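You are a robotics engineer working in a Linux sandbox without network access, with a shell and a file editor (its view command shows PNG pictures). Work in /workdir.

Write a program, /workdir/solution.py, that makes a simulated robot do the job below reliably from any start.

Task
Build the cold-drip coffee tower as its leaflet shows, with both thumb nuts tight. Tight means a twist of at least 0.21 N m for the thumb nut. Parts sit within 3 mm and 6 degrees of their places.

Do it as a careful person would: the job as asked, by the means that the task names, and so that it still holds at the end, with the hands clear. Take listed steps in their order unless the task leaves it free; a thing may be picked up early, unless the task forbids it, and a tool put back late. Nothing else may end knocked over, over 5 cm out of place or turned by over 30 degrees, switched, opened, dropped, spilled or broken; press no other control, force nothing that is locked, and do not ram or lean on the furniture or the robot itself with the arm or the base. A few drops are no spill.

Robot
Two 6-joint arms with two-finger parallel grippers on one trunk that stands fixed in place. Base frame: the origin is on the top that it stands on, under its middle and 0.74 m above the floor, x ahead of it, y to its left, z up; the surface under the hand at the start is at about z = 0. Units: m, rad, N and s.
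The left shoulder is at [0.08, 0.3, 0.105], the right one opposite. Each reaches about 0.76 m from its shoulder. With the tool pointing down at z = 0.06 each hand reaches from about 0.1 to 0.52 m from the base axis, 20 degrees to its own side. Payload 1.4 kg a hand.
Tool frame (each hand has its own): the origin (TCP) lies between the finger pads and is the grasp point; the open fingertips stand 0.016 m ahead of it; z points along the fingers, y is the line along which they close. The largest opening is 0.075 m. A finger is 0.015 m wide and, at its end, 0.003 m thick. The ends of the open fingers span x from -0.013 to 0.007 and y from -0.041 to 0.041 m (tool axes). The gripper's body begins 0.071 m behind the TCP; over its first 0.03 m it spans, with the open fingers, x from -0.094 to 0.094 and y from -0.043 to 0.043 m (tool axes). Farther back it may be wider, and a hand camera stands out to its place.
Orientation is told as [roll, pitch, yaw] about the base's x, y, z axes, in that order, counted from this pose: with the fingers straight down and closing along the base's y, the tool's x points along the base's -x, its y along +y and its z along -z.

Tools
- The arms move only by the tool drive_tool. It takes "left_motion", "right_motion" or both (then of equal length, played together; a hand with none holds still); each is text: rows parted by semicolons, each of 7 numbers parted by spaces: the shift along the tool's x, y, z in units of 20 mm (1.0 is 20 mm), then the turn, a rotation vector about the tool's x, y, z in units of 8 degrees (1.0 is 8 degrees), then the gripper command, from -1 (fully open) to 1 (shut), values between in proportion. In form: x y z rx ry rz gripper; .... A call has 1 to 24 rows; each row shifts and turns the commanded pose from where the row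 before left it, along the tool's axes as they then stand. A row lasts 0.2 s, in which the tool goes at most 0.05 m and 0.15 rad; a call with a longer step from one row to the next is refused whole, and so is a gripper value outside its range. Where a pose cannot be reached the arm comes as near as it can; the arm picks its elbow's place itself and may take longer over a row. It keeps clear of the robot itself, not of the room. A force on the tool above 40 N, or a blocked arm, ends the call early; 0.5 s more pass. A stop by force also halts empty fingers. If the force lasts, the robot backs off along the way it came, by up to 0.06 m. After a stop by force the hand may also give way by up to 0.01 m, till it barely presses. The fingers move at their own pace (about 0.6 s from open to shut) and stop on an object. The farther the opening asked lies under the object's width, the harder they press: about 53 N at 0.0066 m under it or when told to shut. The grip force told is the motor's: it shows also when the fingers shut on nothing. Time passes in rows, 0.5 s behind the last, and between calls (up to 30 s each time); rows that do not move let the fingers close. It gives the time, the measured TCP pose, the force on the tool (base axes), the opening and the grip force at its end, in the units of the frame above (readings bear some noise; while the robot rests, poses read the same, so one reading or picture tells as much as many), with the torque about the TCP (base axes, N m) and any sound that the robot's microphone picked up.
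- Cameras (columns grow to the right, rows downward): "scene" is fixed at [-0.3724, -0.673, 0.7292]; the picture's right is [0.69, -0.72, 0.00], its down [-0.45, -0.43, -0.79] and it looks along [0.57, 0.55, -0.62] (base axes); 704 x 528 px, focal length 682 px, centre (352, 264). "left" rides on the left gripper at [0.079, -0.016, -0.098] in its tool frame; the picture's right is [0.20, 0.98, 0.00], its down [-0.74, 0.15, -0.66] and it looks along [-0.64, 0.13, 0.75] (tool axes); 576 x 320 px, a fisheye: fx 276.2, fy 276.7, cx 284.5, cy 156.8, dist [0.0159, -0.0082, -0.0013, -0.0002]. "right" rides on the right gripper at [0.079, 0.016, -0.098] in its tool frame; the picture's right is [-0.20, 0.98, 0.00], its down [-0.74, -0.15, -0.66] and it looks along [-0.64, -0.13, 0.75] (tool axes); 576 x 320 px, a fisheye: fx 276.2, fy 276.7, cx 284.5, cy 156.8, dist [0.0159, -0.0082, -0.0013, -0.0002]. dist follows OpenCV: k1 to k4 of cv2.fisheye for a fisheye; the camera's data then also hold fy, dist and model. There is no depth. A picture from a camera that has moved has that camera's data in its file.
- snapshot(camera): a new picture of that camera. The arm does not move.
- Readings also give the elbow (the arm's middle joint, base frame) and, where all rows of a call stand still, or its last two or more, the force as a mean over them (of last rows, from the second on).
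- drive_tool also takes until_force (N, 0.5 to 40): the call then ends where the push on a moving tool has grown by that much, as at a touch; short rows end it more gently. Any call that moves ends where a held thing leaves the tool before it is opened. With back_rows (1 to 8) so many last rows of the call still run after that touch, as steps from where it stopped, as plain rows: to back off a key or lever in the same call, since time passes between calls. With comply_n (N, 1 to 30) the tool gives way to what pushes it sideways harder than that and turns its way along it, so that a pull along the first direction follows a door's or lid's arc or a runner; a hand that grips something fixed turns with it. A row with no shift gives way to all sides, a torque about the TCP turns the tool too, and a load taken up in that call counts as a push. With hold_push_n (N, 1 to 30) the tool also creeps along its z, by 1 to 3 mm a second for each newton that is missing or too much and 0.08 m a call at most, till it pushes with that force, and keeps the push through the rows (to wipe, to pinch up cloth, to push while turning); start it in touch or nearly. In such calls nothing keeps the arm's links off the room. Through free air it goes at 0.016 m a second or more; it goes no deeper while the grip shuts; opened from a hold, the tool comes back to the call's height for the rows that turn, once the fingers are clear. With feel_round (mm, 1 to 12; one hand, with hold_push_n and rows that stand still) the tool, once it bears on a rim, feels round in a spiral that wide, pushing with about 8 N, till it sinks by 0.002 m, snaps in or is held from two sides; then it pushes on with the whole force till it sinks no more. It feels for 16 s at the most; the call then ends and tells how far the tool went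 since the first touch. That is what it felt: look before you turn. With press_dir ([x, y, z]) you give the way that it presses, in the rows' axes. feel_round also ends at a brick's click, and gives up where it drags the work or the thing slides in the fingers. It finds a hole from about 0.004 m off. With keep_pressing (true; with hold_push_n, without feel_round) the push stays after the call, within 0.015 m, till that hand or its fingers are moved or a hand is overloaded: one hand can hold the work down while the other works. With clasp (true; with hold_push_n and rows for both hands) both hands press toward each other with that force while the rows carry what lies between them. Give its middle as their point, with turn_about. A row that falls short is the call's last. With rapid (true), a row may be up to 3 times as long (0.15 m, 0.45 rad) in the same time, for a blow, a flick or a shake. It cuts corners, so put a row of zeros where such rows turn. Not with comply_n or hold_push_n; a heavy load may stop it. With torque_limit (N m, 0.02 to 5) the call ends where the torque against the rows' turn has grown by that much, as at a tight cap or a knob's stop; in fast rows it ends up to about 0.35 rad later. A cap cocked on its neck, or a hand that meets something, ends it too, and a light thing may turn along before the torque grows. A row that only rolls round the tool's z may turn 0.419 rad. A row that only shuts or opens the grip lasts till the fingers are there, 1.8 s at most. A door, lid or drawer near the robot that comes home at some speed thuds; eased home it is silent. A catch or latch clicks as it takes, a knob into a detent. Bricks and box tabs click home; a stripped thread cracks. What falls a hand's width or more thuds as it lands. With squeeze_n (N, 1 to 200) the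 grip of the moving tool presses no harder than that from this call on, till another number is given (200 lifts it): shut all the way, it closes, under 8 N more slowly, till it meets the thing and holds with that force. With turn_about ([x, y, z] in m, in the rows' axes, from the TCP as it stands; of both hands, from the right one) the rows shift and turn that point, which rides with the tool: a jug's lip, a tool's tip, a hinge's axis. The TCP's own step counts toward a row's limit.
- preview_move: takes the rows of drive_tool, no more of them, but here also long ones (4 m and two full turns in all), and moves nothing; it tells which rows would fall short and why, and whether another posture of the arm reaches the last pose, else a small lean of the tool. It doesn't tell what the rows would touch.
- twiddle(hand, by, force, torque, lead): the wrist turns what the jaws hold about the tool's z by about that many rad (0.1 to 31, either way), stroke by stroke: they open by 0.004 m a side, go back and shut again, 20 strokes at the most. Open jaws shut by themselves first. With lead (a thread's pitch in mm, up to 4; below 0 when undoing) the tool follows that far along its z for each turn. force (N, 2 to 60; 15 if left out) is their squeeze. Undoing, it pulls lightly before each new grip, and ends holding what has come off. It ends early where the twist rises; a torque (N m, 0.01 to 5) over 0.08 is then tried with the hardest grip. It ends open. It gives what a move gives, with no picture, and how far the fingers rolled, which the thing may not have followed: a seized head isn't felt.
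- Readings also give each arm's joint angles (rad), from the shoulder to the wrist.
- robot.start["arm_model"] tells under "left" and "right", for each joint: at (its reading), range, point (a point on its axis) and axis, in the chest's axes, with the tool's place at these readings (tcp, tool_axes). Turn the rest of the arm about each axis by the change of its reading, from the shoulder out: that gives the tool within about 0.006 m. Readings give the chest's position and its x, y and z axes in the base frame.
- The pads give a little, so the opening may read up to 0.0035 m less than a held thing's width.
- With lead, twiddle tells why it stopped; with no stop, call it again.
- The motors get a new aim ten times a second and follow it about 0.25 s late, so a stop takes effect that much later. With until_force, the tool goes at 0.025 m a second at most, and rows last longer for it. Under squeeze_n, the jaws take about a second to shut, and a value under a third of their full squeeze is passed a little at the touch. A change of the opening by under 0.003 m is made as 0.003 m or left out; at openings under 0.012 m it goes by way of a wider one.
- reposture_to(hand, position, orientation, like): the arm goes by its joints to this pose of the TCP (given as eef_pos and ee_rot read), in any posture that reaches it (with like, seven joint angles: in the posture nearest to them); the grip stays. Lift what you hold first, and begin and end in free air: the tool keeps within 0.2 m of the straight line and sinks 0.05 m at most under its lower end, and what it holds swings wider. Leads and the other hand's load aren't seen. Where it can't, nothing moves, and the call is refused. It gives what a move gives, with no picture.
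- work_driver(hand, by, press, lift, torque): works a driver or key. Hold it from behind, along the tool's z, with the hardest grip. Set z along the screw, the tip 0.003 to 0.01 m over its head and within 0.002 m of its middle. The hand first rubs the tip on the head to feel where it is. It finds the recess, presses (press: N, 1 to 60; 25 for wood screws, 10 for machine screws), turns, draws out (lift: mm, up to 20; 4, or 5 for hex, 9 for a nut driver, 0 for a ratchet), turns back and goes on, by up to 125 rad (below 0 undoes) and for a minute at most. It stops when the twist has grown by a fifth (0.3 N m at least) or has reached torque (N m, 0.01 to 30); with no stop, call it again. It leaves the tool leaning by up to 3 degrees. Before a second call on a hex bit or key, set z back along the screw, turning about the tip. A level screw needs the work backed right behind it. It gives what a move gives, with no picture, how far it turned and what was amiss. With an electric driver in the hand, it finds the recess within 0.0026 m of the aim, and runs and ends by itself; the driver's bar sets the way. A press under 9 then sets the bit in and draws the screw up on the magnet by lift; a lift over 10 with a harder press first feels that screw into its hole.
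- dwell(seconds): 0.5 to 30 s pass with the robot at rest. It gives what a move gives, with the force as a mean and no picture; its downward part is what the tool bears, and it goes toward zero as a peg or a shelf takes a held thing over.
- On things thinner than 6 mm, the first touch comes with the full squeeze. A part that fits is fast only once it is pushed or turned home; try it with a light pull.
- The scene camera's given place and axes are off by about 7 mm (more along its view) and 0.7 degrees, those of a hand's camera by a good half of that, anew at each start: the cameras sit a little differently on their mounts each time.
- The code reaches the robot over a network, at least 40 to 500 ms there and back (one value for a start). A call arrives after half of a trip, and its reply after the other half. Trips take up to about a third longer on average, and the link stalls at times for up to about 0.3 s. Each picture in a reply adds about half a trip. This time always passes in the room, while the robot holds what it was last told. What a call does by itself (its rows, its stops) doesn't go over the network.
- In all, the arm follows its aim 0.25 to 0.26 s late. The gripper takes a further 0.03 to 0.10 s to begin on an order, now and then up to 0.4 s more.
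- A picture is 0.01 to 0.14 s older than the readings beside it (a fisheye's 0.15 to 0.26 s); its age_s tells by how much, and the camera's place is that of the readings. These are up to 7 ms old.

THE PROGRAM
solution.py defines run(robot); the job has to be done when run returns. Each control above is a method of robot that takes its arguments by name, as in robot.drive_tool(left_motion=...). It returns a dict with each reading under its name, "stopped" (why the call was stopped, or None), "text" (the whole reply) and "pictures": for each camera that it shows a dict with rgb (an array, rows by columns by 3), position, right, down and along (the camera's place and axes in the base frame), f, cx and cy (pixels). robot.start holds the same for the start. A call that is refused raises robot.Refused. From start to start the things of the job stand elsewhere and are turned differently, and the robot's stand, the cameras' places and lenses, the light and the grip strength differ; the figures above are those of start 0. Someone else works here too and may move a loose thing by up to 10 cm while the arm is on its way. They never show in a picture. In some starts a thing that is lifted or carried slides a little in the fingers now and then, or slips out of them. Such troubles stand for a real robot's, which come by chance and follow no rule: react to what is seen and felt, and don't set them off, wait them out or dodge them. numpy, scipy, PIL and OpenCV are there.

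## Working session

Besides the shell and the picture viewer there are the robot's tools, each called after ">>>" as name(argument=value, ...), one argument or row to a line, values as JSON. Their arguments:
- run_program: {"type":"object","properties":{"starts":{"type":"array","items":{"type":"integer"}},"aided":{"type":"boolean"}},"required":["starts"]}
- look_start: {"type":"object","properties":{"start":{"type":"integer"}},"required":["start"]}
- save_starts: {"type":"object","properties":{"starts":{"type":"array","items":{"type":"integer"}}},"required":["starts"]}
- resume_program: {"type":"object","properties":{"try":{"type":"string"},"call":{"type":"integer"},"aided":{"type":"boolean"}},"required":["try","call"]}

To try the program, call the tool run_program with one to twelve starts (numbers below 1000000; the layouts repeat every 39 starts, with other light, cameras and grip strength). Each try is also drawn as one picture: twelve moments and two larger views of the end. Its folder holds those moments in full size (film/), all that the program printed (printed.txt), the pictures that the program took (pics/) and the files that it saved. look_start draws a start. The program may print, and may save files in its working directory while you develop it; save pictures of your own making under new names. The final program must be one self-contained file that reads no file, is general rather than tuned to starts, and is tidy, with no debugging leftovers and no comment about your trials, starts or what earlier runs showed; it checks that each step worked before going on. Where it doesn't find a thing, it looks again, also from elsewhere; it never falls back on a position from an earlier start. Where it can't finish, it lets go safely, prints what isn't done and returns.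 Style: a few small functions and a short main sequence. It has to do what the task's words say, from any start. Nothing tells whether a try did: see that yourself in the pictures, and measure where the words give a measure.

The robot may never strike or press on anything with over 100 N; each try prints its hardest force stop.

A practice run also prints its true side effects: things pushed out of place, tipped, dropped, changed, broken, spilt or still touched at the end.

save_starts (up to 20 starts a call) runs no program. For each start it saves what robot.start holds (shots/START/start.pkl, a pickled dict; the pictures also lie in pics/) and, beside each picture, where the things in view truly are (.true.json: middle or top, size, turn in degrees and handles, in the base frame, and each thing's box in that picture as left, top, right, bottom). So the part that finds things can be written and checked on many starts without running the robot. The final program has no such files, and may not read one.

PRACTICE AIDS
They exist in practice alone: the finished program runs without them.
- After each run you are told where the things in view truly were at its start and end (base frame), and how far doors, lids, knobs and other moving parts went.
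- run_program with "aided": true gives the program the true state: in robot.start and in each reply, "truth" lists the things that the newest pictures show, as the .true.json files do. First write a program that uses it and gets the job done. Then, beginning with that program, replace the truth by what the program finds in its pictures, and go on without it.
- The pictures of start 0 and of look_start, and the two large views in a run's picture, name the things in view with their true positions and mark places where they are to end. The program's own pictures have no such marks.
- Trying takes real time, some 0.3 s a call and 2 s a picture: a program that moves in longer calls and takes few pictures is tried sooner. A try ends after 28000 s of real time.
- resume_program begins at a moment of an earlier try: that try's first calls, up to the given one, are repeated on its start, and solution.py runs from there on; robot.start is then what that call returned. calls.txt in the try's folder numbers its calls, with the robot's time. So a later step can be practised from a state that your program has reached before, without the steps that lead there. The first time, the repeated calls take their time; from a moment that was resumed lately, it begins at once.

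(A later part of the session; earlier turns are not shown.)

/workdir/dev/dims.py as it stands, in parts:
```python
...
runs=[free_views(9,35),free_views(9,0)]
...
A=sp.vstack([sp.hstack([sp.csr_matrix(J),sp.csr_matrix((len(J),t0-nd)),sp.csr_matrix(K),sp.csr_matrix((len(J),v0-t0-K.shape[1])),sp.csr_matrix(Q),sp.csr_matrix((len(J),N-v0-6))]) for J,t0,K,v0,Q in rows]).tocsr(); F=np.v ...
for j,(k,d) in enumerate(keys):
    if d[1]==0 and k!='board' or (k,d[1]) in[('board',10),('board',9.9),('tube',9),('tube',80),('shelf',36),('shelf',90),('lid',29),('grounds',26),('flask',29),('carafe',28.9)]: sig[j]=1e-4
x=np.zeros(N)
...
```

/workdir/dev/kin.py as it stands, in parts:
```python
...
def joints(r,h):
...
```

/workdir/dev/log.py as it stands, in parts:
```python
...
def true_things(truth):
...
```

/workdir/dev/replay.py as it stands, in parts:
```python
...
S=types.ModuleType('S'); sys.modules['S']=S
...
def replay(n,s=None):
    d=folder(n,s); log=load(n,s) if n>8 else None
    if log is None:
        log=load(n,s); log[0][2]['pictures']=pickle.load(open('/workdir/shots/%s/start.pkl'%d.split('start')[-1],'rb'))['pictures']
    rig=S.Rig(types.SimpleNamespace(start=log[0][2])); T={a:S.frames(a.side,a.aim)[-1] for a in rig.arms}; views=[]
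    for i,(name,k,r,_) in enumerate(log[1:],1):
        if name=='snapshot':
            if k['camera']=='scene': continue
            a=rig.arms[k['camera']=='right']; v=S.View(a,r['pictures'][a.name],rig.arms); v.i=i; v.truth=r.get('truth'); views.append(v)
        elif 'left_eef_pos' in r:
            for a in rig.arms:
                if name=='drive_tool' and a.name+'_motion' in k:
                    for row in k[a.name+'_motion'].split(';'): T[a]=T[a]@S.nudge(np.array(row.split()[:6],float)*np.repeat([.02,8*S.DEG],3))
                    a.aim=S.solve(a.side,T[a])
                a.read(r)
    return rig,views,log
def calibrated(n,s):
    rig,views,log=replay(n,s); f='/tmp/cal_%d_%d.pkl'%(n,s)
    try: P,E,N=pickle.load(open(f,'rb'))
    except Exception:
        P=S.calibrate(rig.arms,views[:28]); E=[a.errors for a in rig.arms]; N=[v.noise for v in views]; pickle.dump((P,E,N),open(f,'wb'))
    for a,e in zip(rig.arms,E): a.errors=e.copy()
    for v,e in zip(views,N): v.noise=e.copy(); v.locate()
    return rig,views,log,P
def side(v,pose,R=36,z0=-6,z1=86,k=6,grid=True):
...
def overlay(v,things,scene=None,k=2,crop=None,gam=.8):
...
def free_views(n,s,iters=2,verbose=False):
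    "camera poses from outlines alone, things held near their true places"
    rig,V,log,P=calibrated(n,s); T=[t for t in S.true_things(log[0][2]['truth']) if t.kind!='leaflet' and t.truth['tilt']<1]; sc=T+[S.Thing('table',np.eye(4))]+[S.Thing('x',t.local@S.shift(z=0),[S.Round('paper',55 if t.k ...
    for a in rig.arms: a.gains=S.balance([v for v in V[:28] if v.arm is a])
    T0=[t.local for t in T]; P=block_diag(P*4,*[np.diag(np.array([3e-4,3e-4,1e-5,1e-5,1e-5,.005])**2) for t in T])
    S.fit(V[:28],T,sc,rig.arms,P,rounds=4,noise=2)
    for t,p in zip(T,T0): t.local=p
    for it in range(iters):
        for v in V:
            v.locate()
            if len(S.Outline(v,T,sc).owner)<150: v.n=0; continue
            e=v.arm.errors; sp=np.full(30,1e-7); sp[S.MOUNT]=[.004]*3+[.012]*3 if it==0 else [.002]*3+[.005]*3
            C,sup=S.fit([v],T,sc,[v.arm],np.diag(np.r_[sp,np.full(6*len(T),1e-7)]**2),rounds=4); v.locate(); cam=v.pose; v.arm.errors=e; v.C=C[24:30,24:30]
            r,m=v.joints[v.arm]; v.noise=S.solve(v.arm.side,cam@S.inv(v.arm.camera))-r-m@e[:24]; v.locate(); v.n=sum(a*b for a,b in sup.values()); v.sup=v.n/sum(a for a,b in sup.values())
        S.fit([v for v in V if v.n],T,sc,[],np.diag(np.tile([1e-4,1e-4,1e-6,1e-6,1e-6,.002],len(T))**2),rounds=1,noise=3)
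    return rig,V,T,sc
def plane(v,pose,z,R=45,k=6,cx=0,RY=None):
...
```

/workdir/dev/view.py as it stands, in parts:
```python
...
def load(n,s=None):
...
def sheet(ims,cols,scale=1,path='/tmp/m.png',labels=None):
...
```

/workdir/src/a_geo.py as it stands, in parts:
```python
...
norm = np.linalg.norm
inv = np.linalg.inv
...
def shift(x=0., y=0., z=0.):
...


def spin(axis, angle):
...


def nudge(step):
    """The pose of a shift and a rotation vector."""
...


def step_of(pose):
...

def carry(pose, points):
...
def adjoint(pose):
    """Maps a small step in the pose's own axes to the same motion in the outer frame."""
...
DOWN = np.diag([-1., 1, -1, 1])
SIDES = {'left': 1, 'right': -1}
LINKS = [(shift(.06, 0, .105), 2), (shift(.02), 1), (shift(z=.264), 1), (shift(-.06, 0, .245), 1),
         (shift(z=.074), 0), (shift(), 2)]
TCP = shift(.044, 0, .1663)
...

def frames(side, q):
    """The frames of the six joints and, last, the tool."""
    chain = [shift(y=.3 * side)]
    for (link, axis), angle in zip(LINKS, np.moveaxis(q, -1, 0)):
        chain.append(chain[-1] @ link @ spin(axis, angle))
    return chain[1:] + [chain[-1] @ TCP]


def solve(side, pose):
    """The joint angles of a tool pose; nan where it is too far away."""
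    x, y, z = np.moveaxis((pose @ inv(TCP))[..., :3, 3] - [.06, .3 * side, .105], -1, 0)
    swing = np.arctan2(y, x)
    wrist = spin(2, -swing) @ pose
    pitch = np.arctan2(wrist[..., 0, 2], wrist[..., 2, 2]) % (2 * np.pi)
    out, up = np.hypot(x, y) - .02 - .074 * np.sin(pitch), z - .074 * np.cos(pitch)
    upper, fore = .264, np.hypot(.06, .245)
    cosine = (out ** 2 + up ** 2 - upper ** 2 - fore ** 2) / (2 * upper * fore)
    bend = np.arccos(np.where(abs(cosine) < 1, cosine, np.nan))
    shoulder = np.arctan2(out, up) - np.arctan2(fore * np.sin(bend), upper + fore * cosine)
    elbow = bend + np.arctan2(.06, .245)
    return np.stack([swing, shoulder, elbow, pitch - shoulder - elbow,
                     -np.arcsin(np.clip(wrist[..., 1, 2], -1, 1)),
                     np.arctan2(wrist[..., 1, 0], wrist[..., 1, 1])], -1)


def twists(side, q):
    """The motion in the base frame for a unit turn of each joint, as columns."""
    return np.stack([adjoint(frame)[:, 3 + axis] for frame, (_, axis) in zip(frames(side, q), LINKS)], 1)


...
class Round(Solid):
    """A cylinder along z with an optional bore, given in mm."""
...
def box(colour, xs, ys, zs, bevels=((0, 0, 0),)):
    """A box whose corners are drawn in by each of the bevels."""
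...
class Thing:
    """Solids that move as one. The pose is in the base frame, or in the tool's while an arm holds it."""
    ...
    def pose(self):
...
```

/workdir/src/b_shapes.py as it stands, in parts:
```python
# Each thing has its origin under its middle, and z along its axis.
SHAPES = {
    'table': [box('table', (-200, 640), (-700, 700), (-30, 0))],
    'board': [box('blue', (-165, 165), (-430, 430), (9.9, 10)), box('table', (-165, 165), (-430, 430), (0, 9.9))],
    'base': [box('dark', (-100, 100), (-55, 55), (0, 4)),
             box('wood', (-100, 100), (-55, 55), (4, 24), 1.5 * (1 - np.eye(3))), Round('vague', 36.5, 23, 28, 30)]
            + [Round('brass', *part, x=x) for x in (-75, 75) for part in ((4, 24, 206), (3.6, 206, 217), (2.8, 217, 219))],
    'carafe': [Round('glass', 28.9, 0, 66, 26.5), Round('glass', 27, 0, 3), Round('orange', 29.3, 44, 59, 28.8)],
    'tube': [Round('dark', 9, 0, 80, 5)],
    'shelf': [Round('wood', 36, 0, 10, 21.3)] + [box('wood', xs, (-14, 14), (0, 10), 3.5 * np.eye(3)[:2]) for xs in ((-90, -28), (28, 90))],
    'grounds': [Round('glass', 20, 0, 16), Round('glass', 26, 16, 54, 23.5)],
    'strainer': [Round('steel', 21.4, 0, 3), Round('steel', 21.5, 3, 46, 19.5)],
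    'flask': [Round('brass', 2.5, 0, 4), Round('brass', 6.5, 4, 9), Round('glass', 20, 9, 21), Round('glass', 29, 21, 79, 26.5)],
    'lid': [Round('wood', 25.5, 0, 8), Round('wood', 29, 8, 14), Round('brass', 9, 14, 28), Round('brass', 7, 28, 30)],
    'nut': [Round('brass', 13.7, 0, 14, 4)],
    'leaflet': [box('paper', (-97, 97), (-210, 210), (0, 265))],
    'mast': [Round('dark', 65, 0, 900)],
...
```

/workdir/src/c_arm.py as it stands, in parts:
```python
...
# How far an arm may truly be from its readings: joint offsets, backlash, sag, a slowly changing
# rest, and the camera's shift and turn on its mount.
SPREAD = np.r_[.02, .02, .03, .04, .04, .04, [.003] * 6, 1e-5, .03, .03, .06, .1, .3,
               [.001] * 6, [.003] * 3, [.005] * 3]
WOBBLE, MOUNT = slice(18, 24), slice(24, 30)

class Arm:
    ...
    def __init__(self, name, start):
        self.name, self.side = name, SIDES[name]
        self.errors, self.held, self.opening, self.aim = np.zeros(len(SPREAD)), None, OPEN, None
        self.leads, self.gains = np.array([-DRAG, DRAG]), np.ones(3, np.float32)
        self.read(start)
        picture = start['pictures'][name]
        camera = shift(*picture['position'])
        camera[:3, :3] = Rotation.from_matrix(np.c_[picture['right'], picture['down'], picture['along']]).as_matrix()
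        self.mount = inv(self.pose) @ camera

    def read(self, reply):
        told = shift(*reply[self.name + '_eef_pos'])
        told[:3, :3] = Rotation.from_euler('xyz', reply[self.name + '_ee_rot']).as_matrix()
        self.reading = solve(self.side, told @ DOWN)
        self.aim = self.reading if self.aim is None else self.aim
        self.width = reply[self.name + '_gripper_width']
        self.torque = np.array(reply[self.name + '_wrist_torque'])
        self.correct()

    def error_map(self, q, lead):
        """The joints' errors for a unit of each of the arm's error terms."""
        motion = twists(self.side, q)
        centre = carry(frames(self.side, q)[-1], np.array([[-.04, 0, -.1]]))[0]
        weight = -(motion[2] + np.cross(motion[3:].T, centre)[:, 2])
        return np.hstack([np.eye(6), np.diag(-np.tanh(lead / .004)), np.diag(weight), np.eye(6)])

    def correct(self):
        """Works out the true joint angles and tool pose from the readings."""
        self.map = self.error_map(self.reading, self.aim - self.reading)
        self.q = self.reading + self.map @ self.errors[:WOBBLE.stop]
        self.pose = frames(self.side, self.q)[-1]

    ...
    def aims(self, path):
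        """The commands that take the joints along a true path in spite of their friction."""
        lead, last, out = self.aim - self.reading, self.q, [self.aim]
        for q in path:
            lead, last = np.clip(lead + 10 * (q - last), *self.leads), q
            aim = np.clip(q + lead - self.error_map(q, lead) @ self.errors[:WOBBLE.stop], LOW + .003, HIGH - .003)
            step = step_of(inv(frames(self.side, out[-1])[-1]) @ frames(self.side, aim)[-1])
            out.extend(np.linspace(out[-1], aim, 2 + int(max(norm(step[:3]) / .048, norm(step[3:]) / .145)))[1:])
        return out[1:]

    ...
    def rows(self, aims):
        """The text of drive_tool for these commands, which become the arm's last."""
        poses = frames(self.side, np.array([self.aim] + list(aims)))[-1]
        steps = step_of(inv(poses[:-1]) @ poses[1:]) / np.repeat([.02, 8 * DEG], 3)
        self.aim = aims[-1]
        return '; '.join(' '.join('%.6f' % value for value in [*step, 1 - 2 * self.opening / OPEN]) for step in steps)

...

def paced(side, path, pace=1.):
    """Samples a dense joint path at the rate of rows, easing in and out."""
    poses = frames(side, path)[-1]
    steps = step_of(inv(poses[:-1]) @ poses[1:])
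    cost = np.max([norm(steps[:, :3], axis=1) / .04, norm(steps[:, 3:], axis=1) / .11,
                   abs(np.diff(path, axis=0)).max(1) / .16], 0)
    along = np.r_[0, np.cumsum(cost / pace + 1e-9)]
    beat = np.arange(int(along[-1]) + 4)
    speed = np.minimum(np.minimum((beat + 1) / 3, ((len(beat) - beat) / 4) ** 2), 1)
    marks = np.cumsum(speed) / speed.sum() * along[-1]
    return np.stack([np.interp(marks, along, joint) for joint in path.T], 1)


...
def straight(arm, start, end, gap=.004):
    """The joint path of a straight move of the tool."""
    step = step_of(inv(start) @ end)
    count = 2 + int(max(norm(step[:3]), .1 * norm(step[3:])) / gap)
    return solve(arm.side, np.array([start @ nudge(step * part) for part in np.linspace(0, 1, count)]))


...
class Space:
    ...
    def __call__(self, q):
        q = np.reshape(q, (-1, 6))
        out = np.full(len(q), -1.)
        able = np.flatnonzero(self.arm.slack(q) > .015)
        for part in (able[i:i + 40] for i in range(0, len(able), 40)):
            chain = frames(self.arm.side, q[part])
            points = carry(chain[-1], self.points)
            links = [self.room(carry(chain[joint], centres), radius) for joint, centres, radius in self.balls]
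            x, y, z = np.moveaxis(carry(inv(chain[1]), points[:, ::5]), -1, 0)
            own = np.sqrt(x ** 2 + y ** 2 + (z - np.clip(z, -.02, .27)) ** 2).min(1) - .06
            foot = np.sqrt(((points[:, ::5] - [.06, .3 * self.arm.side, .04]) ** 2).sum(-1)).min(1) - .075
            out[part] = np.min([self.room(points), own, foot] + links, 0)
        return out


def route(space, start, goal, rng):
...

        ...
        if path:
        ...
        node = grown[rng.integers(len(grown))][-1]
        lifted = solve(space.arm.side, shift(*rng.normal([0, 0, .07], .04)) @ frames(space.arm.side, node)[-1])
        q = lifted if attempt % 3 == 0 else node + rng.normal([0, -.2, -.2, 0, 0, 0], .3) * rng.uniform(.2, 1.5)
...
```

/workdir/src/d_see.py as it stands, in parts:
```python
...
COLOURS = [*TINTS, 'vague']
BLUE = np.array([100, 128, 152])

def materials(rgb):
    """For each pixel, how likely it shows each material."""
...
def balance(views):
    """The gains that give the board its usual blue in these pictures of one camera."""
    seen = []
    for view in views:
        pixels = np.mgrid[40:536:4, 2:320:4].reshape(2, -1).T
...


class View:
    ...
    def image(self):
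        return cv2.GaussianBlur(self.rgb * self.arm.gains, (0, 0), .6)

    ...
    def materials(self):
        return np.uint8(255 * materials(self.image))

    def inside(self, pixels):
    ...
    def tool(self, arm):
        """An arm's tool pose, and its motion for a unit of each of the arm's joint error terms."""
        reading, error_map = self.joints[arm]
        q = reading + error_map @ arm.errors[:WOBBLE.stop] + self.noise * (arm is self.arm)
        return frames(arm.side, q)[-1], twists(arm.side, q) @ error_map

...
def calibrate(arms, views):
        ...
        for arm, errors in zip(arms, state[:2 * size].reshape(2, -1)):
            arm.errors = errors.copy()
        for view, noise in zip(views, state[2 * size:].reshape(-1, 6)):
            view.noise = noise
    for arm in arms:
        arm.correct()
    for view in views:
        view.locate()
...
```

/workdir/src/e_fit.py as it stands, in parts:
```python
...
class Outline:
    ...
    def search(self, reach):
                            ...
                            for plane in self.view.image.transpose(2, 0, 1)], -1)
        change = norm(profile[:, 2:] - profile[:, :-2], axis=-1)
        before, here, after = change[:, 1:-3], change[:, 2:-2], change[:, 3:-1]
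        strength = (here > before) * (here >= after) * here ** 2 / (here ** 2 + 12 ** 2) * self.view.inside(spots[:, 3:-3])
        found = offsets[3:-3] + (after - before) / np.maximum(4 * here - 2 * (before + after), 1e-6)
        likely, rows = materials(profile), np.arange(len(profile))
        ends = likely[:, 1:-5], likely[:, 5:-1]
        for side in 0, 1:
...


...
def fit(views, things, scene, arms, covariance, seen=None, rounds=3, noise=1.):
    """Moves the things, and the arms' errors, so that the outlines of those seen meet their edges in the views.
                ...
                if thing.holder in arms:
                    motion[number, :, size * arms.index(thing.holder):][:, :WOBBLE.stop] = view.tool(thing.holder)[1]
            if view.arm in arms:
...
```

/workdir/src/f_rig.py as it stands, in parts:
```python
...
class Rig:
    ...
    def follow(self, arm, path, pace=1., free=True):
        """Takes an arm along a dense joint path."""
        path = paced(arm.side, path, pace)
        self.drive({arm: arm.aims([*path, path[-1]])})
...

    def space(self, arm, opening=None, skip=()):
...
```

```bash
cd /workdir; python - <<'E'
p='src/b_shapes.py'; s=open(p).read()
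a=s.index('SHAPES = {'); b=s.index("    'leaflet'")
s=s[:a]+'''SHAPES = {
    'table': [box('table', (-200, 640), (-700, 700), (-30, 0))],
    'board': [box('blue', (-164.3, 164.3), (-429.5, 429.5), (9.9, 10)), box('table', (-165, 165), (-430, 430), (0, 9.9))],
    'base': [box('dark', (-99, 99), (-54.2, 54.2), (0, 5)),
             box('wood', (-100, 100), (-55, 55), (5, 25), 1.5 * (1 - np.eye(3))), Round('vague', 36.5, 24, 28, 30)]
            + [Round('brass', *part, x=x) for x in (-75, 75) for part in ((4, 25, 216.5), (3, 216.5, 219))],
    'carafe': [Round('glass', 29, 0, 66, 27), Round('glass', 27.5, 0, 3), Round('orange', 29.6, 45.5, 59.5, 28.9)],
    'tube': [Round('dark', 9, 0, 80, 5)],
    'shelf': [Round('wood', 36, 0, 10, 21.3)] + [box('wood', xs, (-14, 14), (0, 10), 3.5 * np.eye(3)[:2]) for xs in ((-90, -28), (28, 90))],
    'grounds': [Round('glass', 20, 0, 16), Round('glass', 26, 16, 54, 24)],
    'strainer': [Round('steel', 21.5, 0, 3), Round('steel', 21.7, 3, 45.5, 19.5)],
    'flask': [Round('brass', 2.5, 0, 4), Round('brass', 7, 4, 10.5), Round('glass', 20, 10.5, 20.5), Round('glass', 29, 20.5, 78.5, 27)],
    'lid': [Round('wood', 25.3, 0, 7), Round('wood', 29, 7, 14), Round('brass', 9, 14, 28), Round('brass', 7, 28, 30)],
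    'nut': [Round('brass', 13.7, 0, 14, 4)],
'''+s[b:]
open(p,'w').write(s)
p='src/e_fit.py'; s=open(p).read()
s=s.replace('''        change = norm(profile[:, 2:] - profile[:, :-2], axis=-1)
        before, here, after = change[:, 1:-3], change[:, 2:-2], change[:, 3:-1]
        strength = (here > before) * (here >= after) * here ** 2 / (here ** 2 + 12 ** 2) * self.view.inside(spots[:, 3:-3])
''','''        change = norm(profile[:, 2:] - profile[:, :-2], axis=-1)
        before, here, after = change[:, 1:-3], change[:, 2:-2], change[:, 3:-1]
        profile **= 1 / GAMMA
        contrast = ((profile[:, 4:-2] - profile[:, 2:-4]) ** 2).sum(-1)
        strength = (here > before) * (here >= after) * contrast / (contrast + 12 ** 2) * self.view.inside(spots[:, 3:-3])
''')
open(p,'w').write(s)
p='src/d_see.py'; s=open(p).read()
s=s.replace("cv2.GaussianBlur(self.rgb * self.arm.gains, (0, 0), .6)","cv2.GaussianBlur((self.rgb * self.arm.gains) ** GAMMA, (0, 0), .6)").replace("materials(self.image))","materials(self.image ** (1 / GAMMA)))").replace("BLUE = np","GAMMA = 2.\nBLUE = np")
open(p,'w').write(s)
E
sed -i "s/('carafe',28.9)/('carafe',29),('shelf',10)/" dev/dims.py
cat >> dev/dims.py <<'E'
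out=[]
for rig,V,T,sc in runs:
    out.append([dict(i=v.i,side=v.arm.side,cam=v.pose,C=v.C,q=v.joints[v.arm][0],map=v.joints[v.arm][1],mount=v.arm.mount,sup=v.sup,n=v.n) for v in V if v.n])
pickle.dump(out,open('/tmp/cams.pkl','wb'))
rig,V,TT,sc=runs[0]; W={v.i:v for v in V}; T={t.kind:t for t in TT[::-1]}; nuts=[t for t in TT if t.kind=='nut']; tubes=[t for t in TT if t.kind=='tube']; B=T['base'].pose
sheet([side(W[108],nuts[0].pose,R=18,z0=-10,z1=26,k=10),side(W[110],nuts[0].pose,R=18,z0=-10,z1=26,k=10),side(W[113],nuts[0].pose,R=18,z0=-10,z1=26,k=10),plane(W[84],tubes[2].pose,80,18,10),side(W[140],B@S.shift(.075,0,.15),R=18,z0=40,z1=76,k=10)]+[overlay(W[i],TT,sc,3,(p,60)) for i,p in[(108,nuts[0].pose[:3,3]),(108,B[:3,3]+[0,.09,0]),(89,T['lid'].pose[:3,3]+[0,0,.01]),(143,T['strainer'].pose[:3,3]+[0,0,.02]),(71,T['flask'].pose[:3,3]+[0,0,.04])]],5)
E
python -W ignore dev/dims.py
```

```text
board: X164.3blue->163.92(0.05)  X165.0table->164.13(0.35)  Y429.5blue->429.56(0.10)  Y430.0table->430.05(0.46)  Z10.0blue->9.77(0.05)  Z9.9blue->9.66(0.06)  Z9.9table->9.94(0.05)  
base: X100.0wood->99.88(0.05)  X99.0dark->98.70(0.17)  Y54.2dark->54.15(0.07)  Y55.0wood->55.00(0.04)  Z0.0dark->0.18(0.07)  Z25.0wood->24.94(0.06)  Z5.0dark->5.44(0.12)  Z5.0wood->8.48(0.13)  c75->75.03(0.04)  r3.0->3.15(0.12)  r4.0->4.05(0.02)  z216.5->215.87(0.27)  z219.0->218.31(0.19)  z25.0->25.45(0.10)  
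carafe: r27.0->27.39(0.64)  r27.5->27.08(0.61)  r28.9->29.03(0.13)  r29.0->29.03(0.04)  r29.6->29.61(0.08)  z0.0->0.52(0.08)  z3.0->2.41(0.61)  z45.5->45.53(0.08)  z59.5->59.62(0.07)  z66.0->65.63(0.07)  
tube: r9.0->9.02(0.02)  z0.0->-0.09(0.06)  z80.0->79.85(0.06)  
shelf: X90.0wood->89.87(0.06)  Y14.0wood->13.89(0.03)  Z0.0wood->-0.16(0.05)  Z10.0wood->9.71(0.05)  r21.3->21.62(0.04)  r36.0->35.91(0.03)  z0.0->-0.18(0.05)  z10.0->9.72(0.05)  
grounds: r20.0->19.95(0.05)  r24.0->23.75(0.07)  r26.0->26.04(0.03)  z0.0->0.05(0.08)  z16.0->16.22(0.10)  z54.0->53.88(0.07)  
strainer: r21.5->21.56(0.11)  r21.7->21.69(0.06)  z0.0->0.14(0.08)  z3.0->2.65(0.45)  z45.5->45.22(0.10)  
flask: r2.5->2.19(0.37)  r20.0->19.98(0.08)  r27.0->27.20(0.09)  r29.0->28.85(0.04)  r7.0->7.19(0.44)  z0.0->-0.03(0.10)  z10.5->10.70(0.13)  z20.5->20.15(0.11)  z4.0->3.52(0.39)  z78.5->78.21(0.08)  
lid: r25.3->24.90(0.10)  r29.0->28.89(0.04)  r7.0->6.98(0.22)  r9.0->8.95(0.04)  z0.0->0.02(0.08)  z14.0->13.78(0.08)  z28.0->27.82(0.14)  z30.0->29.88(0.17)  z7.0->7.17(0.15)  
nut: r13.7->13.68(0.04)  r4.0->4.23(0.11)  z0.0->0.80(0.07)  z14.0->13.84(0.08)  
 [('blue', 'dil -0.09', 'rms 0.22', 'sup 0.68'), ('table', 'dil 0.00', 'rms 0.25', 'sup 0.69'), ('wood', 'dil -0.01', 'rms 0.36', 'sup 0.74'), ('brass', 'dil -0.24', 'rms 0.48', 'sup 0.50'), ('glass', 'dil -0.30', 'rms 0.50', 'sup 0.65'), ('orange', 'dil -0.22', 'rms 0.29', 'sup 0.49'), ('steel', 'dil 0.32', 'rms 0.50', 'sup 0.56'), ('dark', 'dil -0.10', 'rms 0.31', 'sup 0.65')]
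```

View /tmp/m.png

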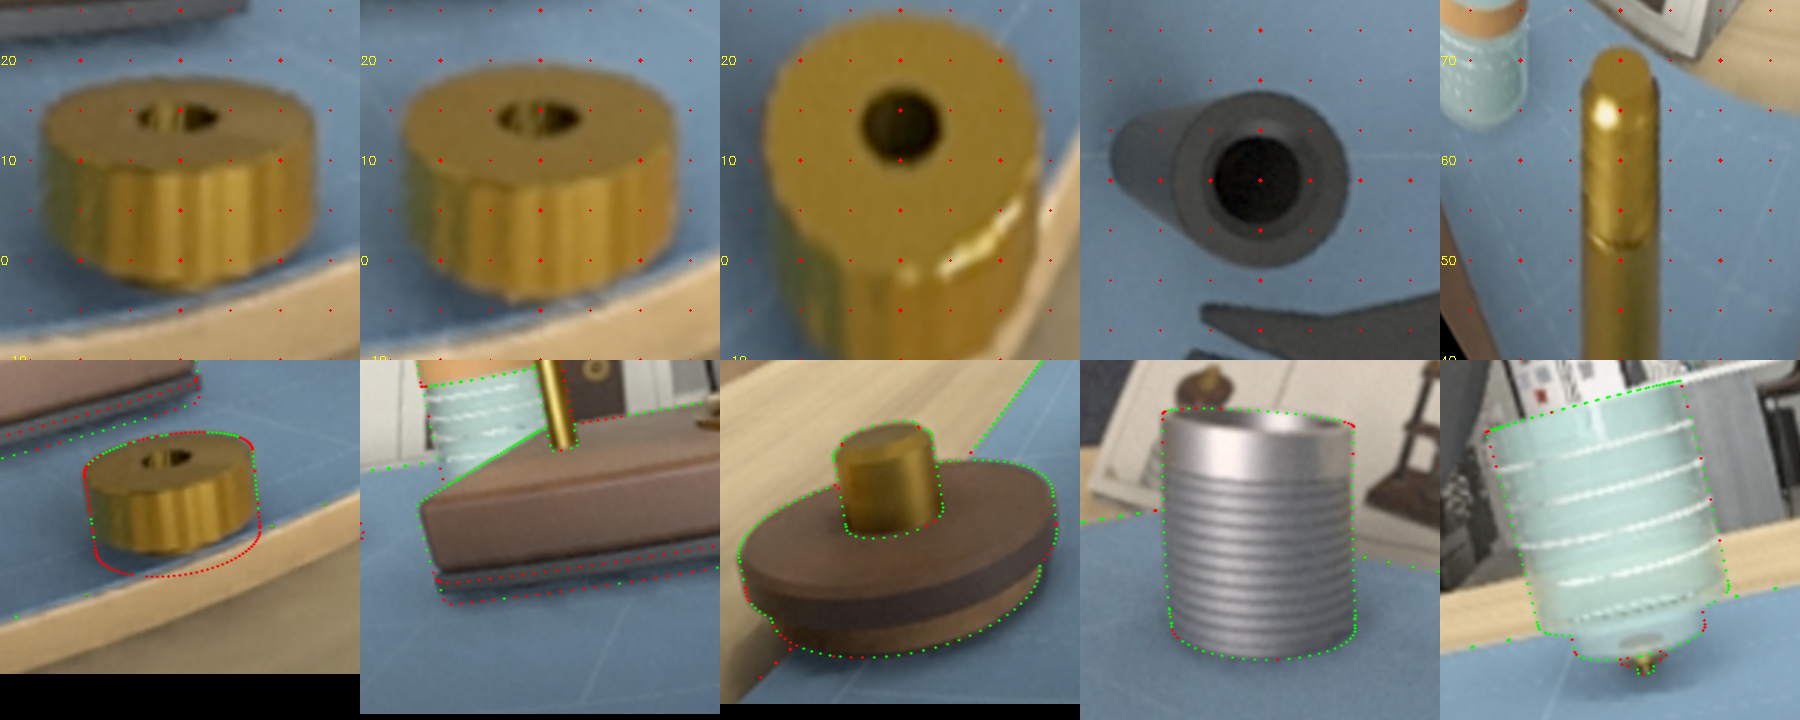

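```bash
cd /workdir; python - <<'E'
p='src/b_shapes.py'; s=open(p).read()
s=s.replace("'nut': [Round('brass', 13.7, 0, 14, 4)]","'nut': [Round('brass', 8.5, 0, 4, 4), Round('brass', 13.7, 4, 14, 4)]")
s=s.replace("box('dark', (-99, 99), (-54.2, 54.2), (0, 5))","box('vague', (-99, 99), (-54.2, 54.2), (0, 7))").replace("(-55, 55), (5, 25)","(-55, 55), (6, 25)")
s=s.replace("(-164.3, 164.3), (-429.5, 429.5)","(-164, 164), (-429.3, 429.3)").replace("0, 10, 21.3","0, 10, 21.5").replace("80, 5)","80, 4.5)").replace("25.3, 0, 7","25, 0, 7")
open(p,'w').write(s)
E
python -W ignore dev/dims.py | grep -E 'nut|base|dil'
cat > dev/errmodel.py <<'E'
import sys; sys.path.insert(0,'/workdir/dev')
from replay import *
from scipy.optimize import least_squares
R=pickle.load(open('/tmp/cams.pkl','rb'))
MASS=[(1,(0,0,.13),1.3),(2,(-.06,0,.12),.9),(3,(-.04,0,.04),.45),(4,(0,0,0),.4),(5,(0,0,.07),.7)]
def grav(side,q):
    F=S.frames(side,q); M=S.twists(side,q); g=np.zeros(6)
    for j,c,m in MASS: p=S.carry(F[j],np.array([c]))[0]; g[:j+1]-=(m*(M[2]+np.cross(M[3:].T,p)[:,2]))[:j+1]
    return g
for run in R:
  for side in(1,-1):
    V=[v for v in run if v['side']==side and v['sup']>.5]
    if len(V)<14: continue
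    for v in V: v['g']=grav(side,v['q']); v['lag']=np.diag(v['map'][:,6:12]); v['w']=np.diag(v['map'][:,12:18])
    def res(x,terms,raw=False):
        out=[]
        for v in V:
            q=v['q']; f=dict(off=1,lag=v['lag'],w=v['w'],g=v['g'],sin=np.sin(q),cos=np.cos(q),lin=q,sin2=np.sin(2*q),cos2=np.cos(2*q)); e=sum(x[12+6*i:18+6*i]*f[t] for i,t in enumerate(terms) if t!='base')
            T=S.frames(side,q+e)[-1]@v['mount']@S.nudge(x[:6])
            if 'base' in terms: T=S.shift(.06,.3*side)@S.nudge(x[6:12])@S.shift(-.06,-.3*side)@T
            d=S.step_of(S.inv(T)@v['cam']); A=S.inv(S.adjoint(T))@S.twists(side,q); C=v['C']*4+A@A.T*.0008**2
            out.append(d if raw else np.linalg.solve(np.linalg.cholesky(C),d))
        return np.array(out) if raw else np.r_[np.concatenate(out),x/np.r_[[.005]*6,[.003]*6,[.04]*(len(x)-12)]]
    print('side',side,len(V))
    for terms in [['off'],['off','lag'],['off','lag','w'],['off','lag','g'],['off','lag','w','base'],['off','lag','lin'],['off','lag','sin','cos'],['off','lag','w','sin','cos'],['off','lag','w','sin','cos','base']]:
        r=least_squares(res,np.zeros(12+6*len(terms)),args=(terms,),loss='soft_l1',x_scale=.003); d=res(r.x,terms,True)
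        print('  ',terms,'cost %.0f'%(2*r.cost),(np.sqrt((d**2).mean(0))*1e3).round(1))
        if terms in(['off','lag','w','base'],['off','lag','w','sin','cos']): print((r.x*1e3).round(1).reshape(-1,6))
E
python -W ignore dev/errmodel.py
```

```text
base: X100.0wood->99.88(0.06)  Y55.0wood->54.90(0.04)  Z25.0wood->25.08(0.07)  Z6.0wood->7.24(0.31)  c75->75.02(0.04)  r3.0->3.14(0.12)  r4.0->4.00(0.02)  z216.5->215.94(0.27)  z219.0->218.37(0.19)  z25.0->25.41(0.11)  
nut: r13.7->13.82(0.03)  r4.0->4.18(0.11)  r8.5->7.90(0.13)  z0.0->0.18(0.08)  z14.0->13.86(0.08)  z4.0->4.13(0.08)  
 [('blue', 'dil -0.02', 'rms 0.20', 'sup 0.67'), ('table', 'dil -0.04', 'rms 0.24', 'sup 0.68'), ('wood', 'dil 0.01', 'rms 0.36', 'sup 0.75'), ('brass', 'dil -0.15', 'rms 0.45', 'sup 0.52'), ('glass', 'dil -0.31', 'rms 0.50', 'sup 0.65'), ('orange', 'dil -0.18', 'rms 0.28', 'sup 0.50'), ('steel', 'dil 0.30', 'rms 0.50', 'sup 0.56'), ('dark', 'dil -0.10', 'rms 0.24', 'sup 0.75')]
side 1 25
   ['off'] cost 610 [ 1.9  3.2  1.4 10.   6.6  8.1]
   ['off', 'lag'] cost 566 [1.9 3.2 1.5 9.9 7.2 7.7]
   ['off', 'lag', 'w'] cost 540 [2.  3.1 1.5 9.4 7.4 7.2]
   ['off', 'lag', 'g'] cost 540 [2.  3.1 1.5 9.5 7.4 7.1]
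   ['off', 'lag', 'w', 'base'] cost 168 [1.7 1.2 1.  3.7 5.4 3. ]
[[  2.7  -3.8  -1.2  -2.2   2.2   2. ]
 [  1.5   0.5  -0.9   2.2 -25.    0. ]
 [  2.   14.6  -0.6  -5.7  13.6  26.9]
 [  3.4   0.7   0.4   0.7   1.    1.4]
 [  0.   15.6   8.5  58.9  62.2  11.2]
 [  0.    0.    0.    0.    0.    0. ]]
   ['off', 'lag', 'lin'] cost 524 [1.8 2.8 1.4 9.2 7.4 7.7]
   ['off', 'lag', 'sin', 'cos'] cost 475 [2.  2.8 1.6 8.7 7.5 6.7]
   ['off', 'lag', 'w', 'sin', 'cos'] cost 470 [2.  2.8 1.5 8.6 7.5 6.1]
[[  2.1  -3.2  -2.3  -2.9   3.3   3. ]
 [ -0.    0.   -0.   -0.    0.    0. ]
 [ -5.8 -13.   15.4  -8.8   3.4  25.8]
 [  2.9   0.8  -0.6   0.8   1.    1.5]
 [  0.    8.7   1.4  31.3  29.3   2.9]
 [  1.2   2.6  -9.7   3.5   9.9  -1.2]
 [  6.8  11.    7.   -0.4   5.8   9.8]]
   ['off', 'lag', 'w', 'sin', 'cos', 'base'] cost 149 [1.7 1.2 0.9 3.7 5.4 2.7]
side -1 29
   ['off'] cost 1181 [2.7 2.6 1.9 9.8 5.7 8.1]
   ['off', 'lag'] cost 1156 [2.7 2.6 1.9 9.2 6.3 8.1]
   ['off', 'lag', 'w'] cost 1044 [2.5 2.3 1.7 7.3 6.7 7.7]
   ['off', 'lag', 'g'] cost 1055 [2.6 2.3 1.7 7.7 6.6 7.8]
   ['off', 'lag', 'w', 'base'] cost 170 [0.6 0.6 0.8 2.7 2.8 2. ]
[[  0.1   4.4   6.6  -5.3   4.8   3.9]
 [  8.9  -0.4  -3.2   0.4 -22.1   0. ]
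 [  6.8   8.   -0.4  30.   11.4   1.3]
 [  2.9   1.    0.5   0.1   0.6   0.4]
 [  0.   22.9  -1.1  71.  130.6   4.9]
 [  0.    0.    0.    0.    0.    0. ]]
   ['off', 'lag', 'lin'] cost 994 [2.5 2.  1.5 6.7 7.2 8.8]
   ['off', 'lag', 'sin', 'cos'] cost 952 [2.4 2.1 1.5 7.1 7.1 8.2]
   ['off', 'lag', 'w', 'sin', 'cos'] cost 897 [2.2 2.  1.6 7.2 7.6 8.4]
[[ -0.    1.6   9.4  -7.    5.4   4.3]
 [  0.    0.    0.    0.    0.   -0. ]
 [  4.3   9.5 -24.2  37.3   8.5   0.6]
 [  1.7   0.9   0.9   0.5   2.4  -0.4]
 [ -0.  -59.9  33.8  82.3   3.1   4.8]
 [ -5.4  12.6  -5.6  -3.7   8.7  -3.8]
 [  2.3  20.4  -8.  -11.1   5.   -4.7]]
   ['off', 'lag', 'w', 'sin', 'cos', 'base'] cost 137 [0.6 0.6 0.6 2.4 2.4 1.9]
side 1 14
   ['off'] cost 262 [2.5 3.2 2.5 7.  7.4 6.2]
   ['off', 'lag'] cost 231 [2.4 3.5 2.4 7.2 7.  6.7]
   ['off', 'lag', 'w'] cost 196 [2.3 3.1 2.1 6.6 7.  6. ]
   ['off', 'lag', 'g'] cost 193 [2.2 3.4 1.9 6.7 6.6 5.9]
   ['off', 'lag', 'w', 'base'] cost 86 [1.5 0.8 1.4 2.4 5.4 3.1]
[[ -1.9  -0.4   0.4  -0.    1.7   1.3]
 [ -2.3   0.7  -0.6  -0.3 -10.9  -0. ]
 [ -1.6 -12.9  -3.1 -25.7  -1.5 -30. ]
 [  1.6   1.7   1.    0.6   1.7   1.5]
 [ -0.   58.3  49.9  24.6  24.7   1.8]
 [  0.    0.    0.    0.    0.    0. ]]
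   ['off', 'lag', 'lin'] cost 186 [2.1 3.1 1.7 7.9 5.7 6.1]
   ['off', 'lag', 'sin', 'cos'] cost 165 [2.6 3.1 1.9 7.2 6.4 5.1]
   ['off', 'lag', 'w', 'sin', 'cos'] cost 158 [2.6 3.  1.8 7.2 6.5 5.5]
[[ -4.1   0.3  -1.1  -0.9   4.7   3.8]
 [ -0.   -0.    0.   -0.    0.    0. ]
 [ -6.7 -26.3   8.2 -26.5 -15.9 -30.1]
 [  0.6   2.7   0.8   0.1   0.9  -0.8]
 [  0.   52.8  19.4  50.   -6.4  -4.6]
 [  3.4   6.7   2.6  -0.6   0.1  -2.3]
 [  6.4   9.4  -4.8   0.5  15.9   7.3]]
   ['off', 'lag', 'w', 'sin', 'cos', 'base'] cost 69 [1.5 0.9 1.4 2.2 4.8 3.5]
side -1 30
   ['off'] cost 1221 [ 2.7  4.1  4.2 11.1  9.5  7.8]
   ['off', 'lag'] cost 1188 [ 2.8  4.   4.2 11.7  9.9  8.5]
   ['off', 'lag', 'w'] cost 1145 [ 2.9  4.   3.8 11.2  9.8  8.1]
   ['off', 'lag', 'g'] cost 1144 [ 3.1  4.1  3.6 11.3  9.9  8.3]
   ['off', 'lag', 'w', 'base'] cost 225 [ 1.8  0.8  1.5  3.5 10.   2.5]
[[  1.3   1.1  -3.9  -4.5   0.3   0.6]
 [ -3.7   0.2   1.   -1.1 -21.   -0. ]
 [ -3.4   5.5  13.5 -41.    0.4  35.9]
 [  3.    1.1   0.4   0.1   1.    1.5]
 [  0.   19.    6.   69.7  85.1  -3.9]
 [  0.    0.    0.    0.    0.    0. ]]
   ['off', 'lag', 'lin'] cost 975 [ 2.6  3.2  2.9 10.8 10.9  5.9]
   ['off', 'lag', 'sin', 'cos'] cost 913 [ 2.7  3.2  2.6  9.9 11.1  6. ]
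   ['off', 'lag', 'w', 'sin', 'cos'] cost 896 [ 2.8  3.2  2.4 10.3 10.4  5.4]
[[  2.1   5.   -6.7  -2.9  -1.4  -1. ]
 [ -0.   -0.   -0.   -0.   -0.    0. ]
 [ -6.4 -54.9  70.5 -45.6 -21.3  36. ]
 [  4.1   2.8  -0.4  -0.5   1.4  -0.3]
 [  0.   50.7 -43.   65.    6.    3.3]
 [ 13.1   1.6 -25.3   3.9   6.3   0.7]
 [  8.5  25.1   4.5  -7.3  29.2   5.2]]
   ['off', 'lag', 'w', 'sin', 'cos', 'base'] cost 208 [1.7 0.7 1.5 3.3 9.7 2.4]
```

```bash
cd /workdir; python - <<'E'
p='src/a_geo.py'; s=open(p).read()
a=s.index('def frames(side'); b=s.index('    swing = np.arctan2')
s=s[:a]+'''def frames(stand, q):
    """The frames of the six joints and, last, the tool, for an arm on this stand."""
    chain = [stand]
    for (link, axis), angle in zip(LINKS, np.moveaxis(q, -1, 0)):
        chain.append(chain[-1] @ link @ spin(axis, angle))
    return chain[1:] + [chain[-1] @ TCP]


def solve(stand, pose):
    """The joint angles of a tool pose; nan where it is too far away."""
    pose = inv(stand) @ pose
    x, y, z = np.moveaxis((pose @ inv(TCP))[..., :3, 3], -1, 0)
'''+s[b:]
s=s.replace("LINKS = [(shift(.06, 0, .105), 2)","LINKS = [(shift(), 2)").replace("def twists(side, q)","def twists(stand, q)").replace("zip(frames(side, q), LINKS)","zip(frames(stand, q), LINKS)")
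open(p,'w').write(s)
p='src/c_arm.py'; s=open(p).read()
s=s.replace('''# rest, and the camera's shift and turn on its mount.''','''# rest, the shift and turn of its stand, and those of the camera on its mount.''')
s=s.replace("[.001] * 6, [.003] * 3, [.005] * 3]","[.001] * 6, [.003] * 3, .015, .02, 1e-5, [.003] * 3, [.005] * 3]").replace("WOBBLE, MOUNT = slice(18, 24), slice(24, 30)","WOBBLE, STAND, MOUNT = slice(18, 24), slice(24, 30), slice(30, 36)")
s=s.replace("        self.errors, self.held,","        self.plan = shift(.06, .3 * self.side, .105)\n        self.errors, self.held,")
s=s.replace("solve(self.side, told @ DOWN)","solve(self.plan, told @ DOWN)").replace("twists(self.side, q)","twists(self.plan, q)").replace("carry(frames(self.side, q)[-1], np","carry(frames(self.plan, q)[-1], np")
s=s.replace("        self.pose = frames(self.side, self.q)[-1]","        self.stand = self.plan @ nudge(self.errors[STAND])\n        self.pose = frames(self.stand, self.q)[-1]")
s=s.replace("inv(frames(self.side, out[-1])[-1]) @ frames(self.side, aim)[-1]","inv(frames(self.plan, out[-1])[-1]) @ frames(self.plan, aim)[-1]").replace("frames(self.side, np.array","frames(self.plan, np.array").replace("frames(self.side, self.q)","frames(self.stand, self.q)")
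s=s.replace("def paced(side, path","def paced(path").replace("frames(side, path)","frames(shift(), path)").replace("solve(arm.side,","solve(arm.stand,").replace("frames(self.arm.side,","frames(self.arm.stand,").replace("solve(space.arm.side","solve(space.arm.stand").replace("frames(space.arm.side","frames(space.arm.stand")
open(p,'w').write(s)
p='src/f_rig.py'; s=open(p).read(); s=s.replace("paced(arm.side, ","paced("); open(p,'w').write(s)
p='src/d_see.py'; s=open(p).read()
s=s.replace("for a unit of each of the arm's joint error terms","for a unit of each of the arm's errors but the mount's")
s=s.replace("return frames(arm.side, q)[-1], twists(arm.side, q) @ error_map","return frames(arm.stand, q)[-1], np.hstack([twists(arm.stand, q) @ error_map, adjoint(arm.stand)])")
s=s.replace("            arm.errors = errors.copy()\n","            arm.errors = errors.copy()\n            arm.correct()\n").replace("    for arm in arms:\n        arm.correct()\n    for view","    for view")
open(p,'w').write(s)
p='src/e_fit.py'; s=open(p).read(); s=s.replace("[:, :WOBBLE.stop] = view.tool","[:, :MOUNT.start] = view.tool"); open(p,'w').write(s)
p='src/b_shapes.py'; s=open(p).read(); s=s.replace("8.5, 0, 4, 4","8, 0, 4, 4").replace("13.7, 4, 14","13.8, 4, 14"); open(p,'w').write(s)
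p='dev/replay.py'; s=open(p).read()
s=s.replace("S.frames(a.side,","S.frames(a.plan,").replace("S.solve(a.side,","S.solve(a.plan,").replace("S.solve(v.arm.side","S.solve(v.arm.stand").replace("np.full(30,1e-7)","np.full(36,1e-7)").replace("C[24:30,24:30]","C[S.MOUNT,S.MOUNT]").replace("a.errors=e.copy()\n","a.errors=e.copy(); a.correct()\n")
open(p,'w').write(s)
E
rm /tmp/cal_*; cat > /tmp/g.py <<'E'
import sys; sys.path.insert(0,'/workdir/dev')
from replay import *
for n,s in [(9,35),(9,0),(8,2),(8,9),(8,17),(8,22)]:
    rig,V,log,P=calibrated(n,s); T=[t for t in S.true_things(log[0][2]['truth']) if t.kind!='leaflet' and t.truth['tilt']<1]
    print(s,'noise rms',(np.array([v.noise for v in V[:28]]).std(0)*1e3).round(1))
    for a in rig.arms: a.gains=S.balance([v for v in V[:28] if v.arm is a]); print('  sift stand',(a.errors[S.STAND]*1e3).round(1),(np.sqrt(np.diag(P))[S.STAND]*1e3).round(1))
    P=block_diag(P*2,*[np.diag(np.array([.003,.003,.003 if t.kind!='board' else 1e-4,1e-4,1e-4,.02])**2) for t in T])
    P,sup=S.fit(V[:28],T,T+[S.Thing('table',np.eye(4))],rig.arms,P,rounds=3,noise=2)
    E=np.array([S.carry(t.pose,np.array([[0,0,t.truth['size'][2]/2]]))[0]-t.truth['centre'] for t in T])*1e3
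    print('  err mean',E.mean(0).round(1),'sd',E.std(0).round(1),'board yaw %.2f'%np.degrees(np.arctan2(T[-1 if T[-1].kind=='board' else -2].pose[1,0],1)))
    for a in rig.arms: print('  ',*(a.errors*1e3).round(1).reshape(-1,6)[[0,1,2,4,5]])
E
python /tmp/g.py
```

```text
35 noise rms [1.  0.8 0.6 0.6 0.8 0.7]
  sift stand [ -0.4  -0.    0.   -2.5 -31.8  -0. ] [ 2.8  2.2  2.8  6.1 12.6  0. ]
  sift stand [  0.4   0.   -0.   -3.1 -28.2  -0. ] [ 2.8  2.2  2.8  6.1 12.6  0. ]
  err mean [-0.2 -0.   0.4] sd [0.4 0.4 0.5] board yaw -0.37
   [ 2.2 10.1  5.8  0.4 13.8 28.6] [2.  0.1 0.6 1.  1.4 0.8] [  0.   31.6 -31.3  32.2  52.7 107.7] [ -0.9   0.4  -0.8   2.5 -23.    0. ] [ 3.2 -3.3 -1.  -1.4  2.   1. ]
   [ 5.7  7.9 -5.3 37.  11.3  1.8] [ 2.   0.5  0.3 -0.   0.8  1.5] [  0.   36.  -10.1  28.9 112.5  72.9] [  6.   -0.4  -3.3   1.7 -19.3   0. ] [ 0.3  4.8  6.5 -3.5  5.1  4.7]
0 noise rms [1.  0.8 0.5 0.6 0.7 0.8]
  sift stand [  0.4   0.7  -0.6   2.4 -20.1   0. ] [ 2.8  2.2  2.8  6.1 12.5  0. ]
  sift stand [ -0.4  -0.7   0.6  -1.3 -31.5  -0. ] [ 2.8  2.2  2.8  6.1 12.5  0. ]
  err mean [ 0.3 -0.1  0.2] sd [0.4 0.4 0.4] board yaw 0.36
   [ -0.6  -9.3  -0.8 -17.   -0.4 -30.3] [ 2.5 -0.1  0.5  1.2  1.8  0.9] [   0.    46.1    2.1   17.5   34.1 -193.1] [-3.7  1.5 -0.3  1.  -8.5 -0. ] [-1.4 -1.7  1.7 -1.7  1.8  1.6]
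   [ -4.4   2.2  16.  -31.5  -0.6  35.7] [2.1 0.3 0.1 0.2 0.7 0.2] [   0.    40.   -34.2   30.5   94.1 -172.3] [ -5.8   0.1   1.3  -1.6 -19.   -0. ] [ 1.4  0.8 -2.8 -4.   0.3  0.4]
2 noise rms [0.8 0.8 0.7 0.6 0.8 0.6]
  sift stand [  1.7  -1.3  -0.8   2.2 -24.2   0. ] [ 2.8  2.2  2.8  6.1 13.5  0. ]
  sift stand [ -1.7   1.3   0.8   4.9 -26.9   0. ] [ 2.8  2.2  2.8  6.1 13.5  0. ]
  err mean [-0.3 -0.1  0. ] sd [0.5 0.4 0.6] board yaw 0.13
   [ -1.5  -4.    6.9  45.8 -16.9 -79.3] [3.5 0.1 1.2 0.3 1.5 2.6] [  0.   28.7 -23.2  73.1 136.2 362.6] [  8.9   0.9  -4.7  -0.6 -16.3  -0. ] [ 0.7 -1.1 -1.1 -7.7  2.2  0.1]
   [ 12.3   0.2   9.1  -0.   33.9 -54.1] [2.9 0.9 0.2 0.9 1.3 1.6] [  0.   47.3 -27.3  12.9 103.3  30.5] [ -0.4   2.9  -0.6   2.6 -18.9   0. ] [ 2.1 -4.4  6.1 -6.9  3.2  0.7]
9 noise rms [1.  0.9 0.5 0.5 0.9 0.8]
  sift stand [ -0.2  -0.6  -0.5   0.1 -28.3   0. ] [ 2.8  2.2  2.8  6.1 13.2  0. ]
  sift stand [  0.2   0.6   0.5  -7.2 -43.9  -0. ] [ 2.8  2.2  2.8  6.1 13.2  0. ]
  err mean [0.3 0.3 0.3] sd [0.3 0.4 0.3] board yaw 0.04
   [ -2.1  -1.7 -11.3   9.3  -9.5  77.9] [ 1.7 -0.1  1.1  0.9  2.   1.2] [  0.   44.2 -20.4  31.8  72.9 222. ] [-2.2 -3.5 -1.5 -0.1 -6.5 -0. ] [ 0.9 -2.2 -8.9 -0.8  2.2  3.5]
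   [-15.9  11.6 -17.1 -12.3 -51.6  -8.2] [1.6 0.1 0.6 1.5 1.2 1. ] [  0.   33.7  23.4 -25.1  98.8 336.1] [ -4.8  -3.2  -1.6  -8.  -22.4  -0. ] [ 1.8  5.2 -3.  -3.3  0.6 -0.5]
17 noise rms [1.  0.8 0.6 0.6 0.9 0.6]
  sift stand [  0.2   1.   -0.   -0.7 -24.6  -0. ] [ 2.8  2.2  2.8  6.1 13.4  0. ]
  sift stand [ -0.2  -1.    0.   -5.7 -24.3  -0. ] [ 2.8  2.2  2.8  6.1 13.4  0. ]
  err mean [-0.2 -0.2  0.2] sd [0.3 0.3 0.4] board yaw -0.05
   [  5.7  -2.7   2.6   4.4  21.2 -60.6] [1.5 0.6 1.1 0.7 1.1 1.1] [  0.   38.3 -13.1  36.6  40.5 -71.5] [ -0.    3.8  -1.8   2.4 -14.3   0. ] [ 2.9  0.9 10.7 -4.7 10.   5.9]
   [ 8.5  3.9 -5.1 38.2 24.1 -1.7] [ 2.1 -0.7  0.5 -0.7  0.5  1.8] [  0.   28.2 -15.5  61.5 133.  262. ] [  6.8   0.6  -3.2  -2.4 -13.9   0. ] [ 1.3  2.8 -3.8 -3.3  3.4  2.4]
22 noise rms [0.6 0.8 0.5 0.5 0.9 0.7]
  sift stand [ -1.    0.   -0.4  -3.  -25.9  -0. ] [ 2.8  2.2  2.8  6.1 13.2  0. ]
  sift stand [  1.   -0.    0.4  -3.2 -31.4  -0. ] [ 2.8  2.2  2.8  6.1 13.2  0. ]
  err mean [ 0.5 -0.  -0.1] sd [0.6 0.3 0.8] board yaw -0.14
   [ -2.1  -6.4 -10.6 -35.3  -7.5 -42.1] [2.2 1.  0.3 0.4 1.3 0.7] [ 0.  45.6 14.7  4.2 84.7 -6.5] [ -9.5   1.1  -1.3  -1.6 -11.2  -0. ] [ -1.9   0.5  -2.5 -14.8  -0.7  -0.6]
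   [ 3.  -2.8  4.8 -7.6 20.3 61.5] [ 2.7  0.2  0.2 -0.2  0.5  1. ] [  0.   43.4  -4.8  25.2  98.2 263.7] [ -1.5  -0.4  -1.1  -1.2 -17.3   0. ] [-0.   7.   1.4 -3.3  4.1  5.1]
```

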